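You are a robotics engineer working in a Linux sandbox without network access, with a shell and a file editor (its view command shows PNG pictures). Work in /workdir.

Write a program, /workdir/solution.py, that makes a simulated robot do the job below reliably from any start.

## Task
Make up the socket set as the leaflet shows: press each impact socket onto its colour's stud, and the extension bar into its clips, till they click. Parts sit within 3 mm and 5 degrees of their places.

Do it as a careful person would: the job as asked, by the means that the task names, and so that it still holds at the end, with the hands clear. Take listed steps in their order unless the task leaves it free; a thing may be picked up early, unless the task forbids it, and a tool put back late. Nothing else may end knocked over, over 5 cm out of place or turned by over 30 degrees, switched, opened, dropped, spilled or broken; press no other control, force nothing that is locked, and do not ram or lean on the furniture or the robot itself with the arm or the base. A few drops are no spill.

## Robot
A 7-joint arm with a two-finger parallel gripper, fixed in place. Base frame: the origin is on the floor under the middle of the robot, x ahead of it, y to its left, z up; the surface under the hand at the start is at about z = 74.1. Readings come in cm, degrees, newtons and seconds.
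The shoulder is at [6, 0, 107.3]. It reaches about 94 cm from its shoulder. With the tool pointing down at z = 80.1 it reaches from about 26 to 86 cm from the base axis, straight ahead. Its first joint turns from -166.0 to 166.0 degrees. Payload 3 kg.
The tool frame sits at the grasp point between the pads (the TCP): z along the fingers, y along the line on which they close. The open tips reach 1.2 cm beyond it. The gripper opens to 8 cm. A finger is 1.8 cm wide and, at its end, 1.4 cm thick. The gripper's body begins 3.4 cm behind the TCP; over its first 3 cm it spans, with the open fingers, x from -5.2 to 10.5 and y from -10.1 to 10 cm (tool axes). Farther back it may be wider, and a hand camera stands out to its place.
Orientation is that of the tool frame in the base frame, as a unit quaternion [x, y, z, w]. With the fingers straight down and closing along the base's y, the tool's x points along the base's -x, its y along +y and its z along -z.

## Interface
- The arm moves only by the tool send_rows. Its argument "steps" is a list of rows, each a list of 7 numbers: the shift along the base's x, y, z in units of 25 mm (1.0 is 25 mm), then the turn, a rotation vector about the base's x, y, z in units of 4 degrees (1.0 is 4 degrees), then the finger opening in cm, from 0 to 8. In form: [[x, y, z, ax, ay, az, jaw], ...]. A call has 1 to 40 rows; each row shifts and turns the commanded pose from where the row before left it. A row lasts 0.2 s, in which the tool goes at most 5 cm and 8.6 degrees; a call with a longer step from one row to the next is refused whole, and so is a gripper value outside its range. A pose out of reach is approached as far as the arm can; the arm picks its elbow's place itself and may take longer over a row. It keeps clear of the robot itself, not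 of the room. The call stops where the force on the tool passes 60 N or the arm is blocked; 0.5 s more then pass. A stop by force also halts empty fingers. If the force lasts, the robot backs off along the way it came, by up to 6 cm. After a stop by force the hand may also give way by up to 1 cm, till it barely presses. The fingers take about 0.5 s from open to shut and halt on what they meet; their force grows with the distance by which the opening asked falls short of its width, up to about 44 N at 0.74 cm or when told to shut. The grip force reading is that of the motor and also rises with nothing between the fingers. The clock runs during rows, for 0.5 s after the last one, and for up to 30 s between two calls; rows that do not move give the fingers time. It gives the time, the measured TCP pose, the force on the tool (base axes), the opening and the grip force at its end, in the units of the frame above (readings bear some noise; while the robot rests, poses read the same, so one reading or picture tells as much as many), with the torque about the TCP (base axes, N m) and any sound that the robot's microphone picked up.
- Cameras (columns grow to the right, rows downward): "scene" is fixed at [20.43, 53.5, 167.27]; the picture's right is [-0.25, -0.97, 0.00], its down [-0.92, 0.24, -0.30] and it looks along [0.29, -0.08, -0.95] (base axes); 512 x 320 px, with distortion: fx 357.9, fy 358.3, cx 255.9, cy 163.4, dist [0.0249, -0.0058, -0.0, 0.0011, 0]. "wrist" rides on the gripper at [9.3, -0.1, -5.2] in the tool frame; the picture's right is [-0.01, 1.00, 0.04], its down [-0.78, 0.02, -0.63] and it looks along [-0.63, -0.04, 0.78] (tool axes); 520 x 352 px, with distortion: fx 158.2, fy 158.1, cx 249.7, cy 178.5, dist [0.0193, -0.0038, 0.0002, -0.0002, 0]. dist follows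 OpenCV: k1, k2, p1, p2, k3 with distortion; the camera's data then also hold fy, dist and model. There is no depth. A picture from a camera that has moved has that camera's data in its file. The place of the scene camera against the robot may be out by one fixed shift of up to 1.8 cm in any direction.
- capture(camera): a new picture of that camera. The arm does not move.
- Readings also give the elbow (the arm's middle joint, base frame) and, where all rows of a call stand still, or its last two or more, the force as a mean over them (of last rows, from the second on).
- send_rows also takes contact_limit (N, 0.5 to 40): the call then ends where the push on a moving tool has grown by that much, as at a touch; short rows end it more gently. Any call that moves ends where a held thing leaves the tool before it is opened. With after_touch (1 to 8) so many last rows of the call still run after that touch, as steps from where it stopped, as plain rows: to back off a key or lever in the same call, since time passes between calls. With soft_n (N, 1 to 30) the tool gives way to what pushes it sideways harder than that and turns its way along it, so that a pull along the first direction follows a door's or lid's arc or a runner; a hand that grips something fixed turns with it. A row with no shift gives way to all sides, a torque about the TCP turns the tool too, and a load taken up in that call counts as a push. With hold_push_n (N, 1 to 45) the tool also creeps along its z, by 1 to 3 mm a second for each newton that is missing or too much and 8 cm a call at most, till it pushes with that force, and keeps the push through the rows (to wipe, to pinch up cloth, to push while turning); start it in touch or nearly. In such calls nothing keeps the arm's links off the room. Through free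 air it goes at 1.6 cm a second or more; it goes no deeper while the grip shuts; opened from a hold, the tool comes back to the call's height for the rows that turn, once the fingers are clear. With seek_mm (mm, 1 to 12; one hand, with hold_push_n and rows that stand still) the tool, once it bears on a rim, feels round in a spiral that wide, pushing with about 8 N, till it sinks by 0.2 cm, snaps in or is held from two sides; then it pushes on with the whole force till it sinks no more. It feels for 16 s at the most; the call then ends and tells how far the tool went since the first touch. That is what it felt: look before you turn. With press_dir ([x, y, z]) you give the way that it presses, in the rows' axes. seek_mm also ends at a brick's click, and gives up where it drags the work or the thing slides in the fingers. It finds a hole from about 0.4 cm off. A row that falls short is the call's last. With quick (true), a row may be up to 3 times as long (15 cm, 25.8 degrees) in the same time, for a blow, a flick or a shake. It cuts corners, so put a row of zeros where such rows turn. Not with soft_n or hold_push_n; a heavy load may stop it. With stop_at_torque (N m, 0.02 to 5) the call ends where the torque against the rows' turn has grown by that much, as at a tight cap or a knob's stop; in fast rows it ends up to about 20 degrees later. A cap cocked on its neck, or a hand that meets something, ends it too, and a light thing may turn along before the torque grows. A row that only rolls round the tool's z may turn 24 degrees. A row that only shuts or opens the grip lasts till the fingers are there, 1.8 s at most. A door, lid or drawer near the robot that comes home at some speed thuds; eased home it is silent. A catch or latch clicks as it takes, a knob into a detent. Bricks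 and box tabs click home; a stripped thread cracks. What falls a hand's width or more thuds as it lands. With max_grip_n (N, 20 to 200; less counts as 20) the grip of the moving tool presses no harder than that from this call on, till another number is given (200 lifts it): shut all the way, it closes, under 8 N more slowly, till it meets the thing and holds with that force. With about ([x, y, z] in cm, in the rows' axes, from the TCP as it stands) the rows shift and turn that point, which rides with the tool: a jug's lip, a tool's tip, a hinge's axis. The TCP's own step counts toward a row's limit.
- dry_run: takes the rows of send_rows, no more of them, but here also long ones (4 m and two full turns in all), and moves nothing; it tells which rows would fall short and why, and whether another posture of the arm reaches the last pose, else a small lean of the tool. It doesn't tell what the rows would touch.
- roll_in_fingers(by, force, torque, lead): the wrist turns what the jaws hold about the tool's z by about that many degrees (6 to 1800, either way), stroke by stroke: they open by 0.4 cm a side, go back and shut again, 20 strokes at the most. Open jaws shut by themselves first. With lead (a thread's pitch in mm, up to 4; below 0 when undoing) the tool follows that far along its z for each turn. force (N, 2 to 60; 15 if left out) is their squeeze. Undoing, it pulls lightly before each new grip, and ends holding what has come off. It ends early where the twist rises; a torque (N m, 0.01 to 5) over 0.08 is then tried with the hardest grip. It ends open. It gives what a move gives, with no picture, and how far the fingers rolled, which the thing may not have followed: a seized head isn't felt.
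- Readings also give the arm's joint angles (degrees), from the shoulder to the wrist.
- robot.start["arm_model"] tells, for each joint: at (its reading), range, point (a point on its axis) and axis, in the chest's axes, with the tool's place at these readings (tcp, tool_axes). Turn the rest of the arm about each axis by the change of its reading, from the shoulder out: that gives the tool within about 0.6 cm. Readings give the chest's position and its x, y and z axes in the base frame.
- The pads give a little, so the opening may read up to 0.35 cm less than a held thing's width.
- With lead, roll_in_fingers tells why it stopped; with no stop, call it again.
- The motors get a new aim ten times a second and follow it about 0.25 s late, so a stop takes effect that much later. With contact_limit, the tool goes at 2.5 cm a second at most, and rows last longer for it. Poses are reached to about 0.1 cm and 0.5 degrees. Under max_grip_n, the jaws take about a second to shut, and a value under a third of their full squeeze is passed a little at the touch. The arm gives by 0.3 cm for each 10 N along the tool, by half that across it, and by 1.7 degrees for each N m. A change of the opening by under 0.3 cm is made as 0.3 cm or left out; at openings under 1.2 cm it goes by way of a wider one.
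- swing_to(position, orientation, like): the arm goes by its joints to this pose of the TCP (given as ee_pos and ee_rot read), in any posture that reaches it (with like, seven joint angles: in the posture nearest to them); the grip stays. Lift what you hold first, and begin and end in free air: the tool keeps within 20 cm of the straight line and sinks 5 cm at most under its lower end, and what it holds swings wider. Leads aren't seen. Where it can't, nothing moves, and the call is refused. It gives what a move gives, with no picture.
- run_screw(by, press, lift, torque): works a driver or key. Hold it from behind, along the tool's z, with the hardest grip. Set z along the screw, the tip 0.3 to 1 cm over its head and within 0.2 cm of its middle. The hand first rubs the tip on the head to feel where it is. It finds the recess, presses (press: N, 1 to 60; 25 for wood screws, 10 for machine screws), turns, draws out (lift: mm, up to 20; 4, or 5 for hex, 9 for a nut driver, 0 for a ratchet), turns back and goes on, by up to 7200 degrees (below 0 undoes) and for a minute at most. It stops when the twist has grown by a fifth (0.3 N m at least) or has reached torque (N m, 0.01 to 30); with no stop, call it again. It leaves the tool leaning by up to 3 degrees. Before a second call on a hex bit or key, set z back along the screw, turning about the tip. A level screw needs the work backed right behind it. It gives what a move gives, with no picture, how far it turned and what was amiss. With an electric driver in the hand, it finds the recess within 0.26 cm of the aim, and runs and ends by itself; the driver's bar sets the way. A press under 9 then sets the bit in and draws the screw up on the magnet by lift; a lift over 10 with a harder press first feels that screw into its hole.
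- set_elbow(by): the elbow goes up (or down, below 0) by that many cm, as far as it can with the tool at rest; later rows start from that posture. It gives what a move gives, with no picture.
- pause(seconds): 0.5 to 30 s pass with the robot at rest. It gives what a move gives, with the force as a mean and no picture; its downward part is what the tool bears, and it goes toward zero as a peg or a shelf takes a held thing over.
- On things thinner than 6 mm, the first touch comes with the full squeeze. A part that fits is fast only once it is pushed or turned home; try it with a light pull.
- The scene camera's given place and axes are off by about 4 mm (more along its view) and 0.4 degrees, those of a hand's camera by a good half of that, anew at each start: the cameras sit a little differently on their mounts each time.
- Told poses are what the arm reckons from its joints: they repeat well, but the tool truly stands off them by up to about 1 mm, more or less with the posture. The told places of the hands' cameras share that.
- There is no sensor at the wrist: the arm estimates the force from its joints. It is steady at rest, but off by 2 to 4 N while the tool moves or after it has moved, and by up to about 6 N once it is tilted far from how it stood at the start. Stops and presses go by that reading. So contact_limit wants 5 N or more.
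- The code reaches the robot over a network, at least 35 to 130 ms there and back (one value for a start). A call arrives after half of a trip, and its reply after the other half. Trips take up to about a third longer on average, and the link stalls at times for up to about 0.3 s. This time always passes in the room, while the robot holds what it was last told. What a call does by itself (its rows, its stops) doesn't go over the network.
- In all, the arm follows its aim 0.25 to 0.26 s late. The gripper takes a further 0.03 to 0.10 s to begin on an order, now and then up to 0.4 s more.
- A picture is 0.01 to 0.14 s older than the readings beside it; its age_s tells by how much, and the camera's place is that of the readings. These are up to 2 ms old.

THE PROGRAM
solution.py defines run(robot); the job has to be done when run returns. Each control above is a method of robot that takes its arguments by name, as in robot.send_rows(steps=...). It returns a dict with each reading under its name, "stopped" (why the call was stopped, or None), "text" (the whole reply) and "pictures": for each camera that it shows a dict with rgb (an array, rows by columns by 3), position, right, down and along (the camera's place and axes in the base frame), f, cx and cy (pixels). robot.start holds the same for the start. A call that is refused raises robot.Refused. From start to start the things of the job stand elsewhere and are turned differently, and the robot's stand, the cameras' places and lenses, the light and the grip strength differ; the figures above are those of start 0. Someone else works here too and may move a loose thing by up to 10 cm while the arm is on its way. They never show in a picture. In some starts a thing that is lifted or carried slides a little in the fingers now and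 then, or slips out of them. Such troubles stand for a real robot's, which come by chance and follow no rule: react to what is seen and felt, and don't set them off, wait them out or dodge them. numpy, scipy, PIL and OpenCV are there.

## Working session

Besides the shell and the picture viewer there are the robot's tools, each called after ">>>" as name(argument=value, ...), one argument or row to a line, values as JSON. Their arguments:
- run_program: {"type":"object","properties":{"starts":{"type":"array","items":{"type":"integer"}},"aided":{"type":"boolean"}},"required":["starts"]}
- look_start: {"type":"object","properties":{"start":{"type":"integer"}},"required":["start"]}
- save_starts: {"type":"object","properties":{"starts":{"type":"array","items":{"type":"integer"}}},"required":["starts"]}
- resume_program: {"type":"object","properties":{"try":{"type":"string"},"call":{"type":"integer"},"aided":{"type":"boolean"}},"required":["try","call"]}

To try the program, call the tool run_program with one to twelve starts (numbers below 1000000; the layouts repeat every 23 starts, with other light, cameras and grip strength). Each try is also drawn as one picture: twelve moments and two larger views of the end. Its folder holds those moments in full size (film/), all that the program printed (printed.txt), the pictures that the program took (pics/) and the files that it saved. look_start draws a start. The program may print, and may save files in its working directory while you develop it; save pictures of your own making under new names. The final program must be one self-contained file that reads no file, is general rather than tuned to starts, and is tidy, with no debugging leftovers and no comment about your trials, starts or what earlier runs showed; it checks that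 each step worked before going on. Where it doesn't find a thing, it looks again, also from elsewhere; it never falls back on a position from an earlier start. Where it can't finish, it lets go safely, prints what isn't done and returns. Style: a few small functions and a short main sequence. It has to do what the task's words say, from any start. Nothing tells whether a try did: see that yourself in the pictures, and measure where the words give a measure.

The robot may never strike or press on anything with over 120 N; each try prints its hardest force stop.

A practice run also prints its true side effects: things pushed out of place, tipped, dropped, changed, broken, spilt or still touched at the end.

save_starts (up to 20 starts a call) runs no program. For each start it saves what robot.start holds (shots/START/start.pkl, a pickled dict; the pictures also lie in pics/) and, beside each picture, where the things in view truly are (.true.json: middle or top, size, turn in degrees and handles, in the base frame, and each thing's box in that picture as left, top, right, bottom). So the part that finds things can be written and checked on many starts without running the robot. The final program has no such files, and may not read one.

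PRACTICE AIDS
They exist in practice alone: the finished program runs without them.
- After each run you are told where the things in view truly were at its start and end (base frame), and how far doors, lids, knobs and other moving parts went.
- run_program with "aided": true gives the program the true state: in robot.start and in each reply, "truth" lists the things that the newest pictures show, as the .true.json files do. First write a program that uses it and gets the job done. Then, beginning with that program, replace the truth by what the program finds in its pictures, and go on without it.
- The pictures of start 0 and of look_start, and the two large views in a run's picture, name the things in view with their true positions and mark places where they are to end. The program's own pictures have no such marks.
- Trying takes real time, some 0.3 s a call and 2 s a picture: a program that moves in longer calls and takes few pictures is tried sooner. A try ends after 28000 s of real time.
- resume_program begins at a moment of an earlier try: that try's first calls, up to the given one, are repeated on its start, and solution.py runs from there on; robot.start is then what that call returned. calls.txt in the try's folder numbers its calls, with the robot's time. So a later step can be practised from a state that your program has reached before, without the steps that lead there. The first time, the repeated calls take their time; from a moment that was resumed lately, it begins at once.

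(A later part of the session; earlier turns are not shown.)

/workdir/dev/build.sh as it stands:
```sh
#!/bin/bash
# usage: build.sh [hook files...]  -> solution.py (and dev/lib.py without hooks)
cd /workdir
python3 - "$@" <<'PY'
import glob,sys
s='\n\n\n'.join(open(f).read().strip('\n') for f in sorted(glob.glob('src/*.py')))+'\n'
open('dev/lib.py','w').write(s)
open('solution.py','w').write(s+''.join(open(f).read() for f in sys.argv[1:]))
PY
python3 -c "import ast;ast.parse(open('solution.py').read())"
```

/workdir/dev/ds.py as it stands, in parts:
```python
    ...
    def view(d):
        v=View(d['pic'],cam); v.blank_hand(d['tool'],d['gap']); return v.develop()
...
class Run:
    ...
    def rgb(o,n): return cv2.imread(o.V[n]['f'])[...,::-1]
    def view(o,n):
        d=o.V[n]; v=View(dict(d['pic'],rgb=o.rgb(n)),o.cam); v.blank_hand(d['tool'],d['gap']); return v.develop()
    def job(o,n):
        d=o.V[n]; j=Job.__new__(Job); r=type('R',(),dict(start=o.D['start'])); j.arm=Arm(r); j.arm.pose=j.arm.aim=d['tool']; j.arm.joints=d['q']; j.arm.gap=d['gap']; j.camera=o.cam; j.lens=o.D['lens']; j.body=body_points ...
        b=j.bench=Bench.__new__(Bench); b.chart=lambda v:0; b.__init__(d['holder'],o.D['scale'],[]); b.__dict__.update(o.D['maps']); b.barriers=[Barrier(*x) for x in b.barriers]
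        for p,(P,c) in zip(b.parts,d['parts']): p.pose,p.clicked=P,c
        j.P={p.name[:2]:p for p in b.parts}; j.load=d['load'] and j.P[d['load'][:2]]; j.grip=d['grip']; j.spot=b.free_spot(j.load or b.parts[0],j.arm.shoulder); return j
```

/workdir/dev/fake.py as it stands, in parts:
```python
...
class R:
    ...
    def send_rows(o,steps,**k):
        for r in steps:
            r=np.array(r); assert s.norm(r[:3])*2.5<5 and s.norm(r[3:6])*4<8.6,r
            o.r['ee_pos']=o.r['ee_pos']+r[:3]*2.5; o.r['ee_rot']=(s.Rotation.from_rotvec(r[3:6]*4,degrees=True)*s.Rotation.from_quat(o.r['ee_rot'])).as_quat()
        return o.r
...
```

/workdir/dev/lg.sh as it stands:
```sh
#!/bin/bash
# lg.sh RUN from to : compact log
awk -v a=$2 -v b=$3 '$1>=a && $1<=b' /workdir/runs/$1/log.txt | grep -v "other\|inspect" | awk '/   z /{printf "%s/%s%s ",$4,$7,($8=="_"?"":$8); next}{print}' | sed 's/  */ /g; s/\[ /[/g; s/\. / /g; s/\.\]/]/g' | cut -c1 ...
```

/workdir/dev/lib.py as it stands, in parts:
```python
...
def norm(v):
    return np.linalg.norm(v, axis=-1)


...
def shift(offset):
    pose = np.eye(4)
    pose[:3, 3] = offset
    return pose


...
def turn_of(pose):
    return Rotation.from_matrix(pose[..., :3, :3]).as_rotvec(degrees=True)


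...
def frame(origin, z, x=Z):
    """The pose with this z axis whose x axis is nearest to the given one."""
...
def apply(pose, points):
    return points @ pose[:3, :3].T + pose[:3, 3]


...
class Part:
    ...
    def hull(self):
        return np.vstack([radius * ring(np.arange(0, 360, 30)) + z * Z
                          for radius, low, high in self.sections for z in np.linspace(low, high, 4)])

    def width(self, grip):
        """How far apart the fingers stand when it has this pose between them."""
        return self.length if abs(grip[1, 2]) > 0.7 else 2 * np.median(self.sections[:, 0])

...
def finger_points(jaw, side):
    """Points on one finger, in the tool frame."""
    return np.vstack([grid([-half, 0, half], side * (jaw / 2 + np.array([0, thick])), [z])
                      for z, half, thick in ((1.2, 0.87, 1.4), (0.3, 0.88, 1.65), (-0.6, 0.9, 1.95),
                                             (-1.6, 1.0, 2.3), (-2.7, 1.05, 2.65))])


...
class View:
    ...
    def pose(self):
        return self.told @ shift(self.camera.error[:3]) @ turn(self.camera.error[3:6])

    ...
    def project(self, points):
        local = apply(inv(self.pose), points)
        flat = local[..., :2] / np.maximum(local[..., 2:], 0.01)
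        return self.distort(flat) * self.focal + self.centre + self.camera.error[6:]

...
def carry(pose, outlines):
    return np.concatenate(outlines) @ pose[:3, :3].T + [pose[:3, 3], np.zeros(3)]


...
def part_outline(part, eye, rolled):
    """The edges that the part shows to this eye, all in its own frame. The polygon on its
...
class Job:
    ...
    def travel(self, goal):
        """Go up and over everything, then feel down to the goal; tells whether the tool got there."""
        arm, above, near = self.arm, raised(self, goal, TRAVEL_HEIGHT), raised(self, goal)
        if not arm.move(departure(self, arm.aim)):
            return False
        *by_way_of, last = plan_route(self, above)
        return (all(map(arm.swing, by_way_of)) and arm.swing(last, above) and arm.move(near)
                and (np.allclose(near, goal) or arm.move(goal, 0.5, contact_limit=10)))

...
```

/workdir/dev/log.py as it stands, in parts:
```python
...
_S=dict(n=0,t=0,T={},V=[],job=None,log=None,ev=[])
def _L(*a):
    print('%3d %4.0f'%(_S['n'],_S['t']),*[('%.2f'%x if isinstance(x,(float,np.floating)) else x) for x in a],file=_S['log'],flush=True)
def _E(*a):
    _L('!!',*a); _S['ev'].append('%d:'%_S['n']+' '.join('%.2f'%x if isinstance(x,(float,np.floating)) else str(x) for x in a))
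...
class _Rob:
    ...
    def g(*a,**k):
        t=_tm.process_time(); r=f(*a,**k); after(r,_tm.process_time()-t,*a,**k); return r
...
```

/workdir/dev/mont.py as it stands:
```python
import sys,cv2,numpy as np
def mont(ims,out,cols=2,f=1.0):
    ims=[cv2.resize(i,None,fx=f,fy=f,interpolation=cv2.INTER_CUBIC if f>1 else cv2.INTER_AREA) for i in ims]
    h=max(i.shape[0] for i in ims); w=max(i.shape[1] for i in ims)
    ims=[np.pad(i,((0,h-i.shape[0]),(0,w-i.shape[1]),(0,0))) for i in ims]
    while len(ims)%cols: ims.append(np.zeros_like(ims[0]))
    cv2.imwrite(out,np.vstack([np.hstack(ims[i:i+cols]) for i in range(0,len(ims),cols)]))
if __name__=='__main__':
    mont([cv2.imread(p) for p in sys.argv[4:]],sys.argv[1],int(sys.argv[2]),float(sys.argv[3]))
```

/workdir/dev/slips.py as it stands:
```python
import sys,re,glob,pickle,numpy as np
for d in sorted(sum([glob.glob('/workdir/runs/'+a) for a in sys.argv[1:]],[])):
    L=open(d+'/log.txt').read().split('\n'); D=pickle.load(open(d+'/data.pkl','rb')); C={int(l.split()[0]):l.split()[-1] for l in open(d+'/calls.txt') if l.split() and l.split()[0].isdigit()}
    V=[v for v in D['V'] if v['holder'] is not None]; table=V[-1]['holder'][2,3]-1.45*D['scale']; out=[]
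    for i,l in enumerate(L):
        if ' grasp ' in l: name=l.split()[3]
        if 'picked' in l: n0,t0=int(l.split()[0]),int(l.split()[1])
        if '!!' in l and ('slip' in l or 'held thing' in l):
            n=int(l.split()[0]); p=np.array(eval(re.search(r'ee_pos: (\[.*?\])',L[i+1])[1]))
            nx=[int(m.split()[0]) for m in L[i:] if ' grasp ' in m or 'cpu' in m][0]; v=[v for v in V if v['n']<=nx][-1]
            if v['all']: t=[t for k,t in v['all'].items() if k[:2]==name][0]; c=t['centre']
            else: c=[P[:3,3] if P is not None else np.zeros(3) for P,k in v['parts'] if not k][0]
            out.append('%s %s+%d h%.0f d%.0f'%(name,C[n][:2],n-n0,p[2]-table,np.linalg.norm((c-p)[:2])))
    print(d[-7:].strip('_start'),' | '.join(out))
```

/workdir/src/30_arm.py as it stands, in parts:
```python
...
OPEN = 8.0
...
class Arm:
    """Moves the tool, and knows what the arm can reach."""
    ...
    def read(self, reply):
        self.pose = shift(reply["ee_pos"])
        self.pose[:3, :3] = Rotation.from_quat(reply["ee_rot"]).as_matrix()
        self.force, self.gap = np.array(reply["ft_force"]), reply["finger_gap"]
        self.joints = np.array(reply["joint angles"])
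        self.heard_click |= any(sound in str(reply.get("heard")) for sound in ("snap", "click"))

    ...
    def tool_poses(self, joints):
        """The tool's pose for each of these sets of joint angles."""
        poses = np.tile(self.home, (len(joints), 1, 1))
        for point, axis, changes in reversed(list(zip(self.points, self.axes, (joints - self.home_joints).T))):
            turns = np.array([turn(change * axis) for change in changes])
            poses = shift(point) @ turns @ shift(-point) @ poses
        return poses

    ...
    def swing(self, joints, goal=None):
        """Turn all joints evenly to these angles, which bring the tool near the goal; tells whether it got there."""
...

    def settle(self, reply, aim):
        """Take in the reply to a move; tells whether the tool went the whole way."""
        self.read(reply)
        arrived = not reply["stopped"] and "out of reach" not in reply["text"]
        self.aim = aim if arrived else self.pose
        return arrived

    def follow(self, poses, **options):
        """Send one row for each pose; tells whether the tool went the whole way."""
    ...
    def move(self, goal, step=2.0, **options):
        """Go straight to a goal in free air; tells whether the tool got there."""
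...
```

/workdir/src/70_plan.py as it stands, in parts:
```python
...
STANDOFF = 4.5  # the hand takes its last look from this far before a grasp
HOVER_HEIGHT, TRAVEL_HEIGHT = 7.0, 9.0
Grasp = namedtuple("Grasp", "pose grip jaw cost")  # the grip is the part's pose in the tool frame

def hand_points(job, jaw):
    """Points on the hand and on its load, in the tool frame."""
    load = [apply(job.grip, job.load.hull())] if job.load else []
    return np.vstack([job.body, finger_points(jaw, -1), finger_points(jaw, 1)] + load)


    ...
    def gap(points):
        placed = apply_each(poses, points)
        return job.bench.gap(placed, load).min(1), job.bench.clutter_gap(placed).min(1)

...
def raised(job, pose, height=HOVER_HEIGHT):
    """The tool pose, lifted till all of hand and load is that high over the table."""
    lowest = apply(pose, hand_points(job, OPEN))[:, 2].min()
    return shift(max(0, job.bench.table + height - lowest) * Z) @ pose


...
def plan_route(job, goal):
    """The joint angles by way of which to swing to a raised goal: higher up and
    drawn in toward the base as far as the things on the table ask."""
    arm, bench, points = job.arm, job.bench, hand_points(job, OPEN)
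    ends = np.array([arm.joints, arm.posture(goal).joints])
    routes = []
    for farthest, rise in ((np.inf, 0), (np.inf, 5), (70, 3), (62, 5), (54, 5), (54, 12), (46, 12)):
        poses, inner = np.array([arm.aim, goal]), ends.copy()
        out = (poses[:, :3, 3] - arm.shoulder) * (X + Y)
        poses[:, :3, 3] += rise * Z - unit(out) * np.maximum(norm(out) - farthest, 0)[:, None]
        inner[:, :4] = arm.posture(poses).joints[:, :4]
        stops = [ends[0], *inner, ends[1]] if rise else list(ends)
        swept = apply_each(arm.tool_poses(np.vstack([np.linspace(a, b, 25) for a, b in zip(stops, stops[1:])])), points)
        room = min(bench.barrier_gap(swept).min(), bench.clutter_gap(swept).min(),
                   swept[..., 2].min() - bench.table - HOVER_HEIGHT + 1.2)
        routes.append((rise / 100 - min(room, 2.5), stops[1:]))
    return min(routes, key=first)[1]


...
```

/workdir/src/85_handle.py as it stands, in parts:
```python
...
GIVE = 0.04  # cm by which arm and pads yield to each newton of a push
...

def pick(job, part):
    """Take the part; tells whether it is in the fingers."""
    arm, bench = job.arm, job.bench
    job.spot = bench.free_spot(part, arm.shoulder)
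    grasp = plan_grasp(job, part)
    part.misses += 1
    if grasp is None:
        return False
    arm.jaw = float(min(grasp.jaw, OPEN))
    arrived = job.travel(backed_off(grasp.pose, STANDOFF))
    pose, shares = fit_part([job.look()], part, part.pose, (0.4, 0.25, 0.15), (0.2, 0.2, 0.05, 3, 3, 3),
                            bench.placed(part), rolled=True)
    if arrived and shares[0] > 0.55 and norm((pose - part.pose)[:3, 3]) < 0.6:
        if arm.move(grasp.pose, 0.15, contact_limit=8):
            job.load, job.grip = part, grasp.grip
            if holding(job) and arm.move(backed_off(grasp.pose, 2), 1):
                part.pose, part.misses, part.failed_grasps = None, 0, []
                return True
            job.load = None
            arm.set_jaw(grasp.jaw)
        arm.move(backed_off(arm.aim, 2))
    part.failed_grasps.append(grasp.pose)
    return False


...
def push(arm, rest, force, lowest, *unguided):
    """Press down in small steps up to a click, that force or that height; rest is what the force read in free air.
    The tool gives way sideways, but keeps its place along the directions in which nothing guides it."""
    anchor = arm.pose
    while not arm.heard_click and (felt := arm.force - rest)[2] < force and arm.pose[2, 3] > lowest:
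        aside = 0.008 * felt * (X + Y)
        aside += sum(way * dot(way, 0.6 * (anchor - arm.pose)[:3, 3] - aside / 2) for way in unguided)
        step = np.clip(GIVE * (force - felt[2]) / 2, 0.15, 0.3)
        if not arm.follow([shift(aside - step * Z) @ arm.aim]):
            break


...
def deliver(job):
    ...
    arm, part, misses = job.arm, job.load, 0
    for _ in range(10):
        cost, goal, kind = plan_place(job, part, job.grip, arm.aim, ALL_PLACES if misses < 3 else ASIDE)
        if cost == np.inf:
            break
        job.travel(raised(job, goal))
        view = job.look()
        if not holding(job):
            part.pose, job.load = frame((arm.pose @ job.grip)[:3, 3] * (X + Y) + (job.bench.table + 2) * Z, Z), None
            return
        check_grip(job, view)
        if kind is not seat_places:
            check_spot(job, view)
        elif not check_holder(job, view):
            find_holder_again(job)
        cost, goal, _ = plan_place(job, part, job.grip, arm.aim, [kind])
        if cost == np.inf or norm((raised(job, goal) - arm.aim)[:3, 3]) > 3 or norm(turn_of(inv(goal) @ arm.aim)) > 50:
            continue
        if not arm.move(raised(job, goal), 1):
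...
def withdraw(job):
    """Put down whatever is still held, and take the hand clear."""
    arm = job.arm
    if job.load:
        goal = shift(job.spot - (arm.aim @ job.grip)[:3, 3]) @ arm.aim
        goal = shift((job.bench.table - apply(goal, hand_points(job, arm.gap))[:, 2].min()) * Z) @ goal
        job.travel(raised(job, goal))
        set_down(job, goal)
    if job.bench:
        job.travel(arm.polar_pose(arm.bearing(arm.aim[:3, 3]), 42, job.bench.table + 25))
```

```bash
cd /workdir; grep -A1 "STOP" runs/031_start13/log.txt | grep time_s | cut -c1-140; cat > dev/xspike.py <<'E'
def run(robot):
    for i in range(30):
        r=robot.send_rows(steps=[[0,0,-STEP/2.5,0,0,0,0]],**OPT); print(r['ee_pos'][2],r['ft_force'][2],r['grasp_force'],end=' | ')
        if r.get('heard') or r['stopped']: print(r['stopped'],[l for l in r['text'].split('\n') if 'so far' in l or 'peak' in l]); break
E
(echo "STEP=0.04;OPT={}"; cat dev/xspike.py) > solution.py
```

```text
 72   94 time_s: 94.3 ee_pos: [40.46, -22.97, 77.97] ee_rot: [-0.564, 0.826, -0.004, -0.001] ft_force: [0.7, 1.3, 2.5] torque: [-0.15, 0.1, 
156  206 time_s: 205.9 ee_pos: [46.95, -31.65, 78.09] ee_rot: [0.556, 0.831, 0.0, -0.001] ft_force: [-0.1, 0.6, 1.0] torque: [-0.01, 0.0, 0.
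433  593 time_s: 593.4 ee_pos: [32.84, -21.87, 77.77] ee_rot: [-0.556, 0.831, 0.002, 0.006] ft_force: [0.3, 0.9, 2.5] torque: [-0.01, 0.3, 0
543  744 time_s: 744.2 ee_pos: [42.56, -34.9, 77.83] ee_rot: [0.058, 0.998, -0.001, 0.002] ft_force: [1.4, 0.5, 1.6] torque: [-0.01, 0.06, -
```

>>> resume_program(
  try="031_start13",
  call=432,
)

```text
start 13: the program ran to its end; ended at 593 s after 1 calls; force stops 2, the hardest at 63 N; side effects: wj sockets socket15 is still touched; picture: runs/032_start13/film.png
truly, at the start (base frame, cm): socket holder middle [38.1, -28.2, 75.4], turned -53.0 degrees; fifteen-millimetre impact socket middle [55.8, -50.2, 74.9], turned 43.0 degrees; seventeen-millimetre impact socket middle [66.8, -19.0, 75.7], turned 149.0 degrees; nineteen-millimetre impact socket middle [29.0, -81.3, 75.0], turned 25.0 degrees; twenty-one-millimetre impact socket middle [50.8, -52.8, 75.2], turned 46.0 degrees; twenty-two-millimetre impact socket middle [75.5, -37.4, 75.5], turned 133.0 degrees; twenty-four-millimetre impact socket middle [22.6, -32.7, 75.6], turned 180.0 degrees; twenty-seven-millimetre impact socket middle [76.6, -19.9, 75.6], turned -106.0 degrees; thirty-millimetre impact socket middle [24.5, -62.1, 76.1], turned -168.0 degrees; long extension bar middle [27.4, -51.4, 75.5], turned -73.0 degrees; socket set parts board middle [32.7, -57.5, 74.8], turned -135.0 degrees
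truly, at the end (base frame, cm): socket holder middle [38.1, -28.2, 75.4], turned -53.0 degrees; fifteen-millimetre impact socket middle [32.9, -21.9, 76.8], turned -52.0 degrees; seventeen-millimetre impact socket middle [36.1, -26.2, 76.8], turned -144.0 degrees; nineteen-millimetre impact socket middle [29.0, -81.3, 75.0], turned 25.0 degrees; twenty-one-millimetre impact socket middle [50.8, -52.8, 75.2], turned 46.0 degrees; twenty-two-millimetre impact socket middle [37.2, -18.7, 76.8], turned 127.0 degrees; twenty-four-millimetre impact socket middle [40.5, -23.0, 76.9], turned -143.0 degrees; twenty-seven-millimetre impact socket middle [43.7, -27.3, 76.9], turned -142.0 degrees; thirty-millimetre impact socket middle [47.0, -31.7, 76.9], turned -143.0 degrees; long extension bar middle [27.4, -51.4, 75.5], turned -73.0 degrees; socket set parts board middle [61.1, -23.6, 74.1], turned -161.0 degrees; socket set parts board middle [32.7, -57.4, 74.8], turned -135.0 degrees
77.8 20.9 55.0 | None ['stops so far: 2, the hardest at 63 N']
```

```bash
cd /workdir && python3 - <<'E'
f='src/85_handle.py'; s=open(f).read()
s=s.replace("        step = np.clip(GIVE * (force - felt[2]) / 2, 0.15, 0.3)\n","        step = np.interp(felt[2], (10, 24), (0.16, 0.06))\n")
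s=s.replace('''            part.pose, job.load = frame((arm.pose @ job.grip)[:3, 3] * (X + Y) + (job.bench.table + 2) * Z, Z), None
            return
''','''            give_up_load(job)
            return
''')
s=s.replace('''def pick(job, part):''','''def give_up_load(job):
    """Note that the load has slipped out, and is to be sought under the hand."""
    part, pose, job.load = job.load, job.arm.pose @ job.grip, None
    part.pose = frame(pose[:3, 3] * (X + Y) + (job.bench.table + 2) * Z, Z if part.is_socket else pose[:3, 2])


def pick(job, part):''')
open(f,'w').write(s)
f='src/30_arm.py'; s=open(f).read()
s=s.replace('''    def settle(self, reply, aim):''','''    def carry(self, joints, goal=None):
        """Go the way of a swing, but gently."""
        poses = self.tool_poses(np.linspace(self.joints, joints, 400))
        steps = inv(poses[:-1]) @ poses[1:]
        rows = np.cumsum(np.maximum(norm(steps[:, :3, 3]) / 2.2, norm(turn_of(steps)) / 6)) // 1
        self.follow(list(poses[np.nonzero(np.diff(rows))[0]]))
        return not self.stopped and self.swing(joints, goal)

    def settle(self, reply, aim):''')
s=s.replace('''        arrived = not reply["stopped"] and "out''','''        arrived = not self.stopped and "out''')
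s=s.replace('''        self.joints = np.array(reply["joint angles"])
''','''        self.joints, self.stopped = np.array(reply["joint angles"]), bool(reply.get("stopped"))
''')
open(f,'w').write(s)
f='src/80_job.py'; s=open(f).read()
s=s.replace('''        return (all(map(arm.swing, by_way_of)) and arm.swing(last, above) and arm.move(near)
''','''        go = arm.carry if self.load else arm.swing
        return (all(map(go, by_way_of)) and go(last, above) and arm.move(near)
''')
open(f,'w').write(s)
f='src/70_plan.py'; s=open(f).read()
s=s.replace('''def hand_points(job, jaw):
    """Points on the hand and on its load, in the tool frame."""
    load = [apply(job.grip, job.load.hull())] if job.load else []
''','''def hand_points(job):
    """Points on the hand and on its load, in the tool frame."""
    load, jaw = ([apply(job.grip, job.load.hull())], job.load.width(job.grip)) if job.load else ([], OPEN)
''').replace("hand_points(job, OPEN)","hand_points(job)").replace("HOVER_HEIGHT, TRAVEL_HEIGHT = 7.0, 9.0","HOVER_HEIGHT, TRAVEL_HEIGHT = 7.0, 8.0").replace("HOVER_HEIGHT + 1.2)","HOVER_HEIGHT + 2.3)")
open(f,'w').write(s)
f='src/85_handle.py'; s=open(f).read()
s=s.replace("hand_points(job, arm.gap)","hand_points(job)")
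open(f,'w').write(s)
E
cat > dev/drop.py <<'E'

# ---- dev: open the jaws at a random moment of a carry
_rs=np.random.default_rng(); _carry=Arm.carry; _S['drops']=0
def _c(a,joints,goal=None):
    if goal is not None and abs(joints-a.joints).max()>10 and _rs.random()<(0.35 if _S['job'].load.is_socket else 0.7):
        real=a.robot; frac=_rs.uniform(.2,1.15)
        class W:
            Refused=real.Refused; swing_to=real.swing_to
            def send_rows(o,steps):
                k=min(len(steps),int(frac*len(steps))+2); steps=[s[:6]+[min(a.gap+1.5,8) if i>=k-3 else 0] for i,s in enumerate(steps[:k])]
                r=real.send_rows(steps=steps); r['stopped']='x'; _E('slip*',_S['job'].load.name[:2]); _L(r['text'][:90].replace('\n',' ')); return r
        a.robot=W()
        try: return _carry(a,joints,goal)
        finally: a.robot=real
    return _carry(a,joints,goal)
Arm.carry=_c
E
sed -i 's/print(_S\[.ev.\]\[:14\])/print(" ".join(_S["ev"][:16]))/' dev/log.py; dev/build.sh dev/log.py; grep -n "hand_points" src/*.py dev/t*.py | cut -c1-120
```

```text
src/70_plan.py:8:def hand_points(job):
src/70_plan.py:49:    lowest = apply(pose, hand_points(job))[:, 2].min()
src/70_plan.py:67:    arm, bench, points = job.arm, job.bench, hand_points(job)
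src/85_handle.py:217:        goal = shift((job.bench.table - apply(goal, hand_points(job))[:, 2].min()) * Z) @ goal
```

>>> run_program(
  starts=[10,15,16,17,19,20],
  aided=true,
)

```text
start 10: the program ran to its end; ended at 1106 s after 806 calls; force stops 0; side effects: none; picture: runs/033_start10/film.png
truly, at the start (base frame, cm): socket holder middle [68.2, 11.2, 75.9], turned -93.0 degrees; fifteen-millimetre impact socket middle [77.6, -16.5, 76.2], turned 99.0 degrees; seventeen-millimetre impact socket middle [51.6, 11.4, 75.3], turned 14.0 degrees; nineteen-millimetre impact socket middle [50.7, 2.5, 75.5], turned -15.0 degrees; twenty-one-millimetre impact socket middle [78.1, 34.0, 76.5], turned 179.0 degrees; twenty-two-millimetre impact socket middle [44.5, 12.2, 76.0], turned 30.0 degrees; twenty-four-millimetre impact socket middle [91.6, -15.1, 76.1], turned 12.0 degrees; twenty-seven-millimetre impact socket middle [59.5, 47.4, 76.1], turned 120.0 degrees; thirty-millimetre impact socket middle [41.4, -6.7, 76.1], turned -17.0 degrees; long extension bar middle [59.8, -13.5, 76.6], turned -87.0 degrees; socket set parts board middle [68.4, -13.1, 75.2], turned -87.0 degrees
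truly, at the end (base frame, cm): socket holder middle [68.2, 11.2, 75.9], turned -93.0 degrees; fifteen-millimetre impact socket middle [68.3, 20.2, 77.4], turned -93.0 degrees; seventeen-millimetre impact socket middle [68.0, 14.2, 77.4], turned -92.0 degrees; nineteen-millimetre impact socket middle [67.7, 8.3, 77.4], turned -93.0 degrees; twenty-one-millimetre impact socket middle [67.4, 2.3, 77.5], turned -93.0 degrees; twenty-two-millimetre impact socket middle [74.2, 19.9, 77.4], turned -4.0 degrees; twenty-four-millimetre impact socket middle [73.9, 13.9, 77.5], turned 87.0 degrees; twenty-seven-millimetre impact socket middle [73.6, 8.0, 77.5], turned 86.0 degrees; thirty-millimetre impact socket middle [73.3, 2.0, 77.6], turned -3.0 degrees; long extension bar middle [62.3, 11.3, 77.2], turned -93.0 degrees; socket set parts board middle [68.3, -13.1, 75.2], turned -87.0 degrees; socket set parts board middle [64.9, 34.8, 74.5], turned -86.0 degrees
All eight sockets and the extension bar have clicked home.
394:slip 598:slip 758:noentry 77.27 780:noentry 77.51

start 15: the program ran to its end; ended at 1074 s after 809 calls; force stops 0; side effects: none; picture: runs/033_start15/film.png
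truly, at the start (base frame, cm): socket holder middle [65.7, 8.8, 75.7], turned -90.0 degrees; fifteen-millimetre impact socket middle [74.6, -27.9, 75.2], turned -85.0 degrees; seventeen-millimetre impact socket middle [80.1, 2.5, 75.2], turned -38.0 degrees; nineteen-millimetre impact socket middle [54.4, -3.4, 75.3], turned 50.0 degrees; twenty-one-millimetre impact socket middle [74.6, 28.6, 75.5], turned -99.0 degrees; twenty-two-millimetre impact socket middle [62.4, -12.9, 76.6], turned 7.0 degrees; twenty-four-millimetre impact socket middle [49.7, 8.6, 75.9], turned -49.0 degrees; twenty-seven-millimetre impact socket middle [75.7, -12.7, 76.7], turned 134.0 degrees; thirty-millimetre impact socket middle [54.2, 38.3, 76.7], turned 60.0 degrees; long extension bar middle [63.1, 34.0, 75.8], turned -28.0 degrees; socket set parts board middle [55.6, 34.5, 75.1], turned 89.0 degrees; pump crank middle [55.7, 54.9, 78.2], turned -84.0 degrees; shaft cap middle [63.9, 50.1, 75.6], turned -84.0 degrees; priming stopper middle [62.5, 55.3, 76.0], turned -84.0 degrees; wing nut middle [71.8, 50.6, 75.8], turned -89.0 degrees; wing nut middle [68.6, 54.9, 75.8], turned -114.0 degrees
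truly, at the end (base frame, cm): socket holder middle [65.6, 8.8, 75.7], turned -90.0 degrees; fifteen-millimetre impact socket middle [65.3, 16.9, 77.1], turned 180.0 degrees; seventeen-millimetre impact socket middle [65.3, 11.5, 77.1], turned -180.0 degrees; nineteen-millimetre impact socket middle [65.3, 6.1, 77.1], turned 180.0 degrees; twenty-one-millimetre impact socket middle [65.2, 0.7, 77.1], turned 180.0 degrees; twenty-two-millimetre impact socket middle [70.7, 16.9, 77.1], turned 0.0 degrees; twenty-four-millimetre impact socket middle [70.6, 11.5, 77.2], turned -91.0 degrees; twenty-seven-millimetre impact socket middle [70.6, 6.1, 77.2], turned -179.0 degrees; thirty-millimetre impact socket middle [70.6, 0.7, 77.2], turned 1.0 degrees; long extension bar middle [60.2, 8.8, 76.9], turned -90.0 degrees; socket set parts board middle [55.6, 34.5, 75.1], turned 89.0 degrees; socket set parts board middle [69.7, -16.5, 74.5], turned 96.0 degrees
All eight sockets and the extension bar have clicked home.
365:nopick 15

start 16: the program ran to its end; ended at 1145 s after 855 calls; force stops 0; side effects: none; picture: runs/033_start16/film.png
truly, at the start (base frame, cm): socket holder middle [56.6, 52.6, 76.5], turned -43.0 degrees; fifteen-millimetre impact socket middle [41.4, 47.0, 76.0], turned -15.0 degrees; seventeen-millimetre impact socket middle [34.0, 62.5, 76.9], turned -56.0 degrees; nineteen-millimetre impact socket middle [52.6, 32.9, 76.1], turned -2.0 degrees; twenty-one-millimetre impact socket middle [37.9, 66.2, 77.2], turned 117.0 degrees; twenty-two-millimetre impact socket middle [35.4, 80.7, 76.6], turned 33.0 degrees; twenty-four-millimetre impact socket middle [39.0, 62.5, 77.7], turned 150.0 degrees; twenty-seven-millimetre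 impact socket middle [60.8, 30.8, 77.7], turned 101.0 degrees; thirty-millimetre impact socket middle [83.6, 19.2, 76.8], turned -33.0 degrees; long extension bar middle [32.0, 59.6, 77.2], turned -43.0 degrees; socket set parts board middle [37.8, 65.7, 75.9], turned -43.0 degrees; pump crank middle [14.5, 72.8, 78.8], turned -21.0 degrees
truly, at the end (base frame, cm): socket holder middle [56.6, 52.6, 76.5], turned -43.0 degrees; fifteen-millimetre impact socket middle [49.9, 58.3, 78.1], turned 138.0 degrees; seventeen-millimetre impact socket middle [54.2, 54.3, 78.1], turned -132.0 degrees; nineteen-millimetre impact socket middle [58.5, 50.3, 78.1], turned -132.0 degrees; twenty-one-millimetre impact socket middle [62.8, 46.3, 78.1], turned 138.0 degrees; twenty-two-millimetre impact socket middle [53.9, 62.6, 78.1], turned 46.0 degrees; twenty-four-millimetre impact socket middle [58.2, 58.6, 78.2], turned 48.0 degrees; twenty-seven-millimetre impact socket middle [62.5, 54.6, 78.2], turned 137.0 degrees; thirty-millimetre impact socket middle [66.8, 50.6, 78.2], turned 46.0 degrees; long extension bar middle [52.6, 48.3, 77.8], turned -43.0 degrees; socket set parts board middle [69.2, 29.6, 75.2], turned -53.0 degrees; socket set parts board middle [37.8, 65.7, 75.9], turned -43.0 degrees
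All eight sockets and the extension bar have clicked home.
176:slip 394:slip 419:slip 419:heard thud 474:slip 474:heard thud 533:slip 594:slip 594:heard thud 691:slip

start 17: the program ran to its end; ended at 1693 s after 1310 calls; force stops 0; side effects: none; picture: runs/033_start17/film.png
truly, at the start (base frame, cm): socket holder middle [45.1, 53.3, 75.7], turned -42.0 degrees; fifteen-millimetre impact socket middle [72.4, 31.1, 76.0], turned 5.0 degrees; seventeen-millimetre impact socket middle [27.7, 65.5, 76.0], turned 115.0 degrees; nineteen-millimetre impact socket middle [64.3, 39.2, 76.2], turned 92.0 degrees; twenty-one-millimetre impact socket middle [35.0, 70.5, 76.3], turned -128.0 degrees; twenty-two-millimetre impact socket middle [17.4, 57.4, 76.7], turned 14.0 degrees; twenty-four-millimetre impact socket middle [71.2, 27.1, 76.8], turned -125.0 degrees; twenty-seven-millimetre impact socket middle [16.6, 72.6, 76.8], turned 135.0 degrees; thirty-millimetre impact socket middle [50.6, 24.1, 76.8], turned -179.0 degrees; long extension bar middle [57.2, 24.7, 76.4], turned -50.0 degrees; socket set parts board middle [63.6, 30.1, 75.0], turned -50.0 degrees; socket set parts board middle [21.3, 66.9, 74.3], turned -43.0 degrees; leaflet middle [63.4, 69.0, 86.9], turned -49.0 degrees
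truly, at the end (base frame, cm): socket holder middle [50.0, 52.3, 75.7], turned -40.0 degrees; fifteen-millimetre impact socket middle [43.1, 57.6, 77.2], turned 50.0 degrees; seventeen-millimetre impact socket middle [47.5, 53.8, 77.2], turned -131.0 degrees; nineteen-millimetre impact socket middle [51.9, 50.1, 77.2], turned -130.0 degrees; twenty-one-millimetre impact socket middle [56.3, 46.4, 77.2], turned -39.0 degrees; twenty-two-millimetre impact socket middle [46.8, 61.9, 77.2], turned 50.0 degrees; twenty-four-millimetre impact socket middle [51.2, 58.2, 77.3], turned -130.0 degrees; twenty-seven-millimetre impact socket middle [55.6, 54.5, 77.3], turned 141.0 degrees; thirty-millimetre impact socket middle [60.0, 50.8, 77.3], turned 140.0 degrees; long extension bar middle [46.3, 47.8, 76.9], turned -40.0 degrees; socket set parts board middle [63.7, 30.1, 75.0], turned -50.0 degrees; socket set parts board middle [21.4, 66.9, 74.3], turned -43.0 degrees
All eight sockets and the extension bar have clicked home.
42:nocalib 67:survey 529:slip 591:slip 782:slip 783:noentry 78.27 837:slip 839:nopick 21 850:miss 21 874:survey 929:slip 949:slip 971:slip 971:heard thud 983:miss 21 1008:survey

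start 19: the program ran to its end; ended at 896 s after 690 calls; force stops 0; side effects: none; picture: runs/033_start19/film.png
truly, at the start (base frame, cm): socket holder middle [57.8, 41.2, 74.9], turned -51.0 degrees; fifteen-millimetre impact socket middle [77.6, 15.4, 75.3], turned -27.0 degrees; seventeen-millimetre impact socket middle [48.6, 60.3, 75.3], turned 45.0 degrees; nineteen-millimetre impact socket middle [82.1, 19.0, 75.5], turned -108.0 degrees; twenty-one-millimetre impact socket middle [29.4, 56.2, 75.6], turned 107.0 degrees; twenty-two-millimetre impact socket middle [38.7, 41.0, 75.1], turned -26.0 degrees; twenty-four-millimetre impact socket middle [64.0, 13.7, 76.1], turned -152.0 degrees; twenty-seven-millimetre impact socket middle [40.1, 29.5, 75.2], turned -23.0 degrees; thirty-millimetre impact socket middle [87.9, 13.9, 75.2], turned -102.0 degrees; long extension bar middle [68.2, 16.2, 75.7], turned -49.0 degrees
truly, at the end (base frame, cm): socket holder middle [57.9, 41.2, 74.9], turned -51.0 degrees; fifteen-millimetre impact socket middle [51.8, 47.9, 76.5], turned -142.0 degrees; seventeen-millimetre impact socket middle [55.6, 43.3, 76.5], turned -140.0 degrees; nineteen-millimetre impact socket middle [59.5, 38.6, 76.5], turned -51.0 degrees; twenty-one-millimetre impact socket middle [63.2, 33.9, 76.6], turned -50.0 degrees; twenty-two-millimetre impact socket middle [56.5, 51.8, 76.6], turned -51.0 degrees; twenty-four-millimetre impact socket middle [60.3, 47.1, 76.6], turned -140.0 degrees; twenty-seven-millimetre impact socket middle [64.1, 42.4, 76.6], turned -51.0 degrees; thirty-millimetre impact socket middle [67.9, 37.7, 76.6], turned -49.0 degrees; long extension bar middle [53.2, 37.4, 76.2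], turned -51.0 degrees; socket set parts board middle [36.8, 59.6, 73.5], turned -55.0 degrees; socket set parts board middle [74.7, 21.8, 74.3], turned -49.0 degrees
All eight sockets and the extension bar have clicked home.
78:noentry 77.86 280:STOP changed by as much as was as 281:nopick 17

start 20: the program ran to its end; ended at 446 s after 359 calls; force stops 1, the hardest at 60 N; side effects: none; picture: runs/033_start20/film.png
truly, at the start (base frame, cm): socket holder middle [70.9, 13.1, 75.9], turned -5.0 degrees; fifteen-millimetre impact socket middle [77.3, -21.0, 75.3], turned -152.0 degrees; seventeen-millimetre impact socket middle [80.2, 26.7, 75.3], turned -23.0 degrees; nineteen-millimetre impact socket middle [76.7, -12.2, 76.3], turned -138.0 degrees; twenty-one-millimetre impact socket middle [57.5, 45.6, 76.5], turned 129.0 degrees; twenty-two-millimetre impact socket middle [73.4, 28.7, 76.0], turned -129.0 degrees; twenty-four-millimetre impact socket middle [66.4, 43.6, 77.0], turned -127.0 degrees; twenty-seven-millimetre impact socket middle [80.6, -0.2, 77.0], turned 170.0 degrees; thirty-millimetre impact socket middle [94.4, -9.2, 76.1], turned 32.0 degrees; long extension bar middle [63.1, -9.2, 76.5], turned -80.0 degrees; socket set parts board middle [71.4, -7.8, 75.2], turned -80.0 degrees
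truly, at the end (base frame, cm): socket holder middle [70.6, 13.0, 75.9], turned -4.0 degrees; fifteen-millimetre impact socket middle [77.3, -21.0, 75.3], turned -152.0 degrees; seventeen-millimetre impact socket middle [39.4, 41.2, 75.3], turned -131.0 degrees; nineteen-millimetre impact socket middle [76.7, -12.2, 76.3], turned -138.0 degrees; twenty-one-millimetre impact socket middle [57.5, 45.6, 76.5], turned 129.0 degrees; twenty-two-millimetre impact socket middle [62.2, 19.0, 77.4], turned -95.0 degrees; twenty-four-millimetre impact socket middle [68.0, 18.6, 77.5], turned 176.0 degrees; twenty-seven-millimetre impact socket middle [73.8, 18.2, 77.5], turned 176.0 degrees; thirty-millimetre impact socket middle [79.7, 17.8, 77.5], turned -95.0 degrees; long extension bar middle [63.1, -9.2, 76.5], turned -80.0 degrees; socket set parts board middle [66.8, 42.5, 74.5], turned -100.0 degrees
Stopped: the 17 mm socket could not be put anywhere. Not fitted: 17 mm socket, 15 mm socket, 21 mm socket, 19 mm socket, extension bar.
252:STOP passed its limit at 60 N (th
```

```bash
cd /workdir; dev/lg.sh 033_start20 318 360 170 | grep -v "holder\|time_s\| id "; echo; dev/lg.sh 033_start10 738 802 200 | grep -v "time_s\| id \|look"; echo; dev/lg.sh 033_start19 60 98 200 | grep -v "time_s\| id \|look"; dev/lg.sh 033_start19 270 300 170 | grep -v "look\| 17 1"
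```

```text
319 387 look [20 78 84 0 0 -45] [19 62 2 56 -2 63 46] gap 7.99
324 393 look [21 76 85 -1 -20 88] [20 44 1 93 -3 23 -86] gap 7.99
324 393 grasp 17 12.28 jaw 6.10 [20.1 78.7 76.1 -36 -16.3 112.6] grip [-0.03 -0 0.82] [0 1 0] spot [40 42 74.07] 2.72
82.66/-0 331 406 look [20 79 81 -36 -16 113] [27 60 -1 69 -50 50 -73] gap 6.11
331 406 pre 0.96 [-0.06 0.04 0 ] [80.2 26.7 75.4] ax[-0.39 -0.92 -0.02] err[0.04 -0.03 0.11] tilt 90
334 416 picked gap 4.39 of 3.82
85.86/-0 83.17/-1 343 428 look [51 54 83 0 -0 -21] [51 22 -0 129 0 29 21] gap 4.39
344 429 hand 1.00 [0.02 -0.02 -0.1 ] ang 22.73 roll -4.99 [40 41.9 82.4] ax[-0.71 0.66 -0.26] err[0.05 0.01 0.02] tilt 103
83.48/-0 76.76/-0 76.63/-0 76.44/-0 76.43/3 76.43/7 355 442 set down [51.04 54.02 76.49 0.07 -0.05 -21.12]
358 446 final tilts [('15', 90), ('17', 90), ('19', 90), ('21', 90), ('ex', 10)]
358 446 cpu 35.08

743 1040 hand 0.86 [0.19 -0.06 -0.46] ang 1.89 roll -27.10 [62.2 11.7 82.6] ax[-0.03 -1 -0.03] err[-0.12 0.08 0.23] tilt 9
743 1040 holder 0.91 [-0.03 0.04] yaw -92.77 [-0.08 0.03] -93.00
743 1040 holder 0.91 [-0.03 0.04] yaw -92.77 [-0.08 0.03] -93.00
82.41/-2 78.77/-2 78.61/-2 78.50/-2 78.27/-1 78.20/-2 78.09/1 78.09/6 78.08/7 78.06/11 755 1054 wiggle
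77.98/10 77.96/14 758 1057 !! noentry 77.27
763 1060 hand 0.77 [0.03 -0.07 0.24] ang 1.01 roll -5.87 [62.1 11.5 82 ] ax[-0.05 -1 -0.02] err[-0.18 0.15 0.39] tilt 11
763 1060 hand 0.80 [-0.43 0.02 0.56] ang 5.01 roll 32.46 [62.2 11.1 81.7] ax[-0.07 -0.99 0.08] err[-0.13 -0.32 0.08] tilt 11
763 1060 hand 0.41 [-0.03 -0.06 -0.26] ang 16.07 roll -6.45 [62.1 11.5 82.5] ax[-0.1 -0.96 -0.27] err[-0.18 0.11 0.89] tilt 11
763 1060 hand 0.78 [0.11 -0.07 0.22] ang 1.03 roll -11.47 [62.1 11.6 82 ] ax[-0.05 -1 -0.02] err[-0.18 0.24 0.41] tilt 11
763 1060 hand 0.85 [-0.14 0.03 0.58] ang 4.94 roll -2.07 [62.2 11.4 81.7] ax[-0.07 -0.99 0.08] err[-0.11 -0.03 0.06] tilt 11
763 1060 hand 0.59 [0.45 -0.13 0.06] ang 16.24 roll 11.50 [62.1 12 82.2] ax[-0.1 -0.96 -0.28] err[-0.22 0.59 0.56] tilt 11
763 1060 hand 0.71 [0.1 -0.07 0.24] ang 0.89 roll -29.78 [62.1 11.6 82 ] ax[-0.05 -1 -0.02] err[-0.19 0.23 0.38] tilt 11
763 1060 hand 0.62 [-0.78 -0.19 1.76] ang 30.05 roll 3.17 [61.9 10.7 80.5] ax[-0.04 -0.87 0.5 ] err[-0.38 -0.69 -1.1 ] tilt 11
763 1060 hand 0.53 [0.08 0.13 1.6 ] ang 23.07 roll -14.39 [62.3 11.6 80.6] ax[-0.04 -0.92 -0.39] err[-0.01 0.16 -0.97] tilt 11
763 1060 holder 0.90 [0 -0.01] yaw -92.74 [-0.08 0.02] -93.00
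763 1060 holder 0.92 [0 -0.01] yaw -92.75 [-0.08 0.02] -93.00
78.99/-3 78.94/-2 78.78/-2 78.77/2 78.33/-3 78.26/-2 78.11/-3 78.09/1 78.08/6 78.07/9 78.06/10 777 1076 wiggle
77.99/12 77.98/14 780 1078 !! noentry 77.51
785 1082 hand 0.84 [0.07 0.01 0 ] ang 0.71 roll -22.68 [62.2 11.6 82.2] ax[-0.05 -1 -0.01] err[-0.19 0.27 0.35] tilt 11
785 1082 holder 0.91 [-0.02 0.01] yaw -92.75 [-0.1 0.03] -93.00
785 1082 holder 0.92 [-0.02 0.01] yaw -92.75 [-0.1 0.03] -93.00
79.06/-3 79.01/2 78.71/-1 78.54/-2 78.38/-2 78.24/-3 78.14/-3 78.06/-0 78.05/3 78.04/6 78.03/10 799 1097 wiggle
802 1101 pressed [11.49 57.44 77.52 -3.51 0.28 -105.17]
802 1101 FITTED extension bar 5.56

 64 88 hand 0.85 [-0.02 -0.01 -0.19] ang 0.10 roll -8.90 [60.4 47 82.4] ax[0 -0 1] err[0.07 0.02 0.05] tilt 0
 64 88 holder 0.95 [-0 -0.05] yaw -50.83 [0.1 -0.09] -51.00
 64 88 holder 0.95 [-0 -0.05] yaw -50.83 [0.1 -0.09] -51.00
79.47/-4 79.29/-3 79.12/-2 78.98/-2 78.95/1 78.95/4 78.94/8 74 100 wiggle
78.94/9 78.94/11 78.94/13 78 104 !! noentry 77.86
 83 108 hand 0.97 [0.04 0.03 0.05] ang 0.28 roll 7.99 [60.3 47.1 82.1] ax[-0 0 1] err[0.03 -0.03 0.02] tilt 0
 83 108 holder 0.96 [0 0.01] yaw -50.82 [0.1 -0.08] -51.00
 83 108 holder 0.96 [0 0.01] yaw -50.82 [0.1 -0.08] -51.00
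79.49/-2 79.33/-3 79.15/-3 78.97/-2 78.90/-1 78.89/1 78.74/3 78.70/6 78.46/3 78.45/6 78.41/10 78.41/11 78.39/13 
271 324 id 17 2 0.35 [48.7 60.3 75.4] ax[0.71 -0.71 -0 ] err[0.08 0.03 0.09] tilt 90
271 324 grasp 17 4.12 jaw 4.22 [53.7 73.7 76 39.8 -6.2 -98.9] grip [0.6 0 1.29] [-0.77 -0 -0.64] spot [55.2 2.4 73.05] 1.06
279 339 pre 0.96 [-0.02 -0.07 -0.08] [48.7 60.3 75.4] ax[0.71 -0.71 -0 ] err[0.08 0.03 0.09] tilt 90
280 345 !! STOP changed by as much as was as
280 345 time_s: 345.3 ee_pos: [49.56, 59.41, 76.42] ee_rot: [0.36, 0.867, 0.132, -0.317] ft_force: [0.5, 0.5, 2.1] torque: [-0.08, 0.07, -0.17] finger_gap: 4.27 grasp_for
281 346 !! nopick 17
289 355 id 17 2 0.27 [48.7 60.3 75.4] ax[0.71 -0.7 -0.01] err[0.09 -0 0.08] tilt 90
289 355 grasp 17 0.74 jaw 4.22 [54.7 73.9 76 0.8 -0.1 80.5] grip [0 -0 0.6] [1 -0 -0] spot [55.2 2.4 73.05] 1.03
294 362 pre 0.86 [-0.02 0.03 0.01] [48.7 60.3 75.4] ax[0.71 -0.7 -0.01] err[0.09 -0 0.08] tilt 90
297 371 picked gap 2.57 of 2.62
```

```bash
cd /workdir && dev/lg.sh 033_start17 826 886 140 | grep -v "holder\|look"; dev/lg.sh 033_start17 970 1020 140 | grep -v "holder\|look"; rm -f v/a.png; python3 - <<'E'
import sys; sys.path.insert(0,'dev')
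from ds import *
ims=[]
R=Run('033_start10'); n=[k for k in R.V if 755<k<765][0]; d=R.V[n]; v=R.view(n); p=R.parts['ex']; im=np.ascontiguousarray(R.rgb(n)[...,::-1]); P=d['tool']@d['grip']
for q in v.project(carry(P,[part_outline(p,apply(inv(P),v.eye),True)])[:,0]): cv2.circle(im,tuple(q.round().astype(int)),1,(255,255,0))
ims.append(im)
R=Run('033_start19'); j=R.job(279); v=R.view(271); im=np.ascontiguousarray(R.rgb(271)[...,::-1]); b=j.bench
for q in v.project(b.cells[abs(b.board_distance)<.25]+b.scale*.92*Z):
    if abs(q).max()<1e4: cv2.circle(im,tuple(q.round().astype(int)),0,(255,255,0))
T=shift([49.56,59.41,76.42]); T[:3,:3]=Rotation.from_quat([0.36, 0.867, 0.132, -0.317]).as_matrix(); pts=apply(T,np.vstack([j.body,finger_points(4.27,1),finger_points(4.27,-1)])); g=b.gap(pts)
for i in np.argsort(g)[:4]: print(apply(inv(T),pts[i]),g[i].round(2),pts[i][2]-b.table); cv2.circle(im,tuple(v.project(pts[i]).round().astype(int)),3,(0,0,255))
ims.append(im); mont(ims,'v/a.png',2)
E
```

```text
826 1046 id 21 2 0.39 [28.6 43.6 75.7] ax[-0.01 -0.01 -1 ] err[0.03 -0.02 -0.09] tilt 180
826 1046 grasp 21 2.68 jaw 4.59 [61.9 49.3 76.9 38.7 11.5 105.5] grip [0.3 0 1.29] [0.64 0 0.77] spot [28.8 43.6 73.85] 1.30
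834 1061 pre 0.99 [0.07 0.01 0.04] [28.6 43.6 75.7] ax[-0.01 -0.01 -1 ] err[0.03 -0.02 -0.09] tilt 180
837 1070 !! slip
837 1070 time_s: 1070.1 ee_pos: [29.18, 43.51, 78.9] ee_rot: [0.932, -0.104, -0.345, -0.033] ft_force: [0.4, 1.2, -1.4] torque: [0.16, 0.02,
839 1072 !! nopick 21
846 1081 id 21 1 0.00 [28.6 43.6 75.7] ax[-0.01 -0.01 -1 ] err[15.53 -8.92 0.31] tilt 90
850 1086 id 21 2 0.00 [28.6 43.6 75.7] ax[-0.01 -0.01 -1 ] err[15.53 -8.92 0.31] tilt 90
850 1086 id 21 1 0.00 [28.6 43.6 75.7] ax[-0.01 -0.01 -1 ] err[15.53 -8.92 0.31] tilt 90
850 1086 !! miss 21
874 1111 !! survey
878 1115 id 21 1 0.39 [13.1 52.5 75.3] ax[-0.92 -0.39 -0.01] err[0 0.01 -0.08] tilt 90
882 1120 id 21 2 0.46 [13.1 52.4 75.4] ax[-0.92 -0.38 -0.02] err[0 -0.05 0.01] tilt 90
882 1120 grasp 21 4.71 jaw 4.59 [83.4 52.3 76 -36.1 -20 119.1] grip [0.52 0 1.22] [-0.77 -0 -0.64] spot [28.8 43.6 73.85] 1.22
971 1256 !! slip
971 1256 time_s: 1256.5 ee_pos: [40.83, 48.25, 87.1] ee_rot: [0.912, -0.295, -0.082, 0.273] ft_force: [-0.2, 0.5, -0.3] torque: [0.19, -0.01
971 1256 !! heard thud
978 1264 id 21 1 0.01 [54.2 46.8 78 ] ax[0.29 -0.96 0.04] err[26.3 11.61 2.58] tilt 90
983 1270 id 21 2 0.00 [40 48 75.8] ax[0 0 1] err[12.14 12.82 0.45] tilt 90
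983 1270 id 21 1 0.01 [48.6 46.4 77.7] ax[-0.98 0.21 0.06] err[20.69 11.21 2.26] tilt 90
983 1270 !! miss 21
1008 1298 !! survey
1012 1302 id 21 1 0.79 [27.9 35.2 75.4] ax[0.49 -0.87 -0.02] err[0.03 0.01 -0.03] tilt 90
1017 1310 id 21 2 0.46 [27.9 35.2 75.4] ax[0.48 -0.88 -0.02] err[0.04 0 0 ] tilt 90
1017 1310 grasp 21 0.70 jaw 4.59 [58 41.5 75.7 1 -0.6 60.7] grip [0 0 0.3] [1 0 -0] spot [28.8 43.6 73.85] 1.50
82.10/-0 
[-0.    2.14  1.2 ] 0.8 2.4585398849902873
[-0.88  2.14  0.3 ] 0.81 2.5783220311429176
[-0.87  2.14  1.2 ] 0.85 1.8971872656000102
[-0.   -2.13  1.2 ] 0.86 2.4557707151927843
```

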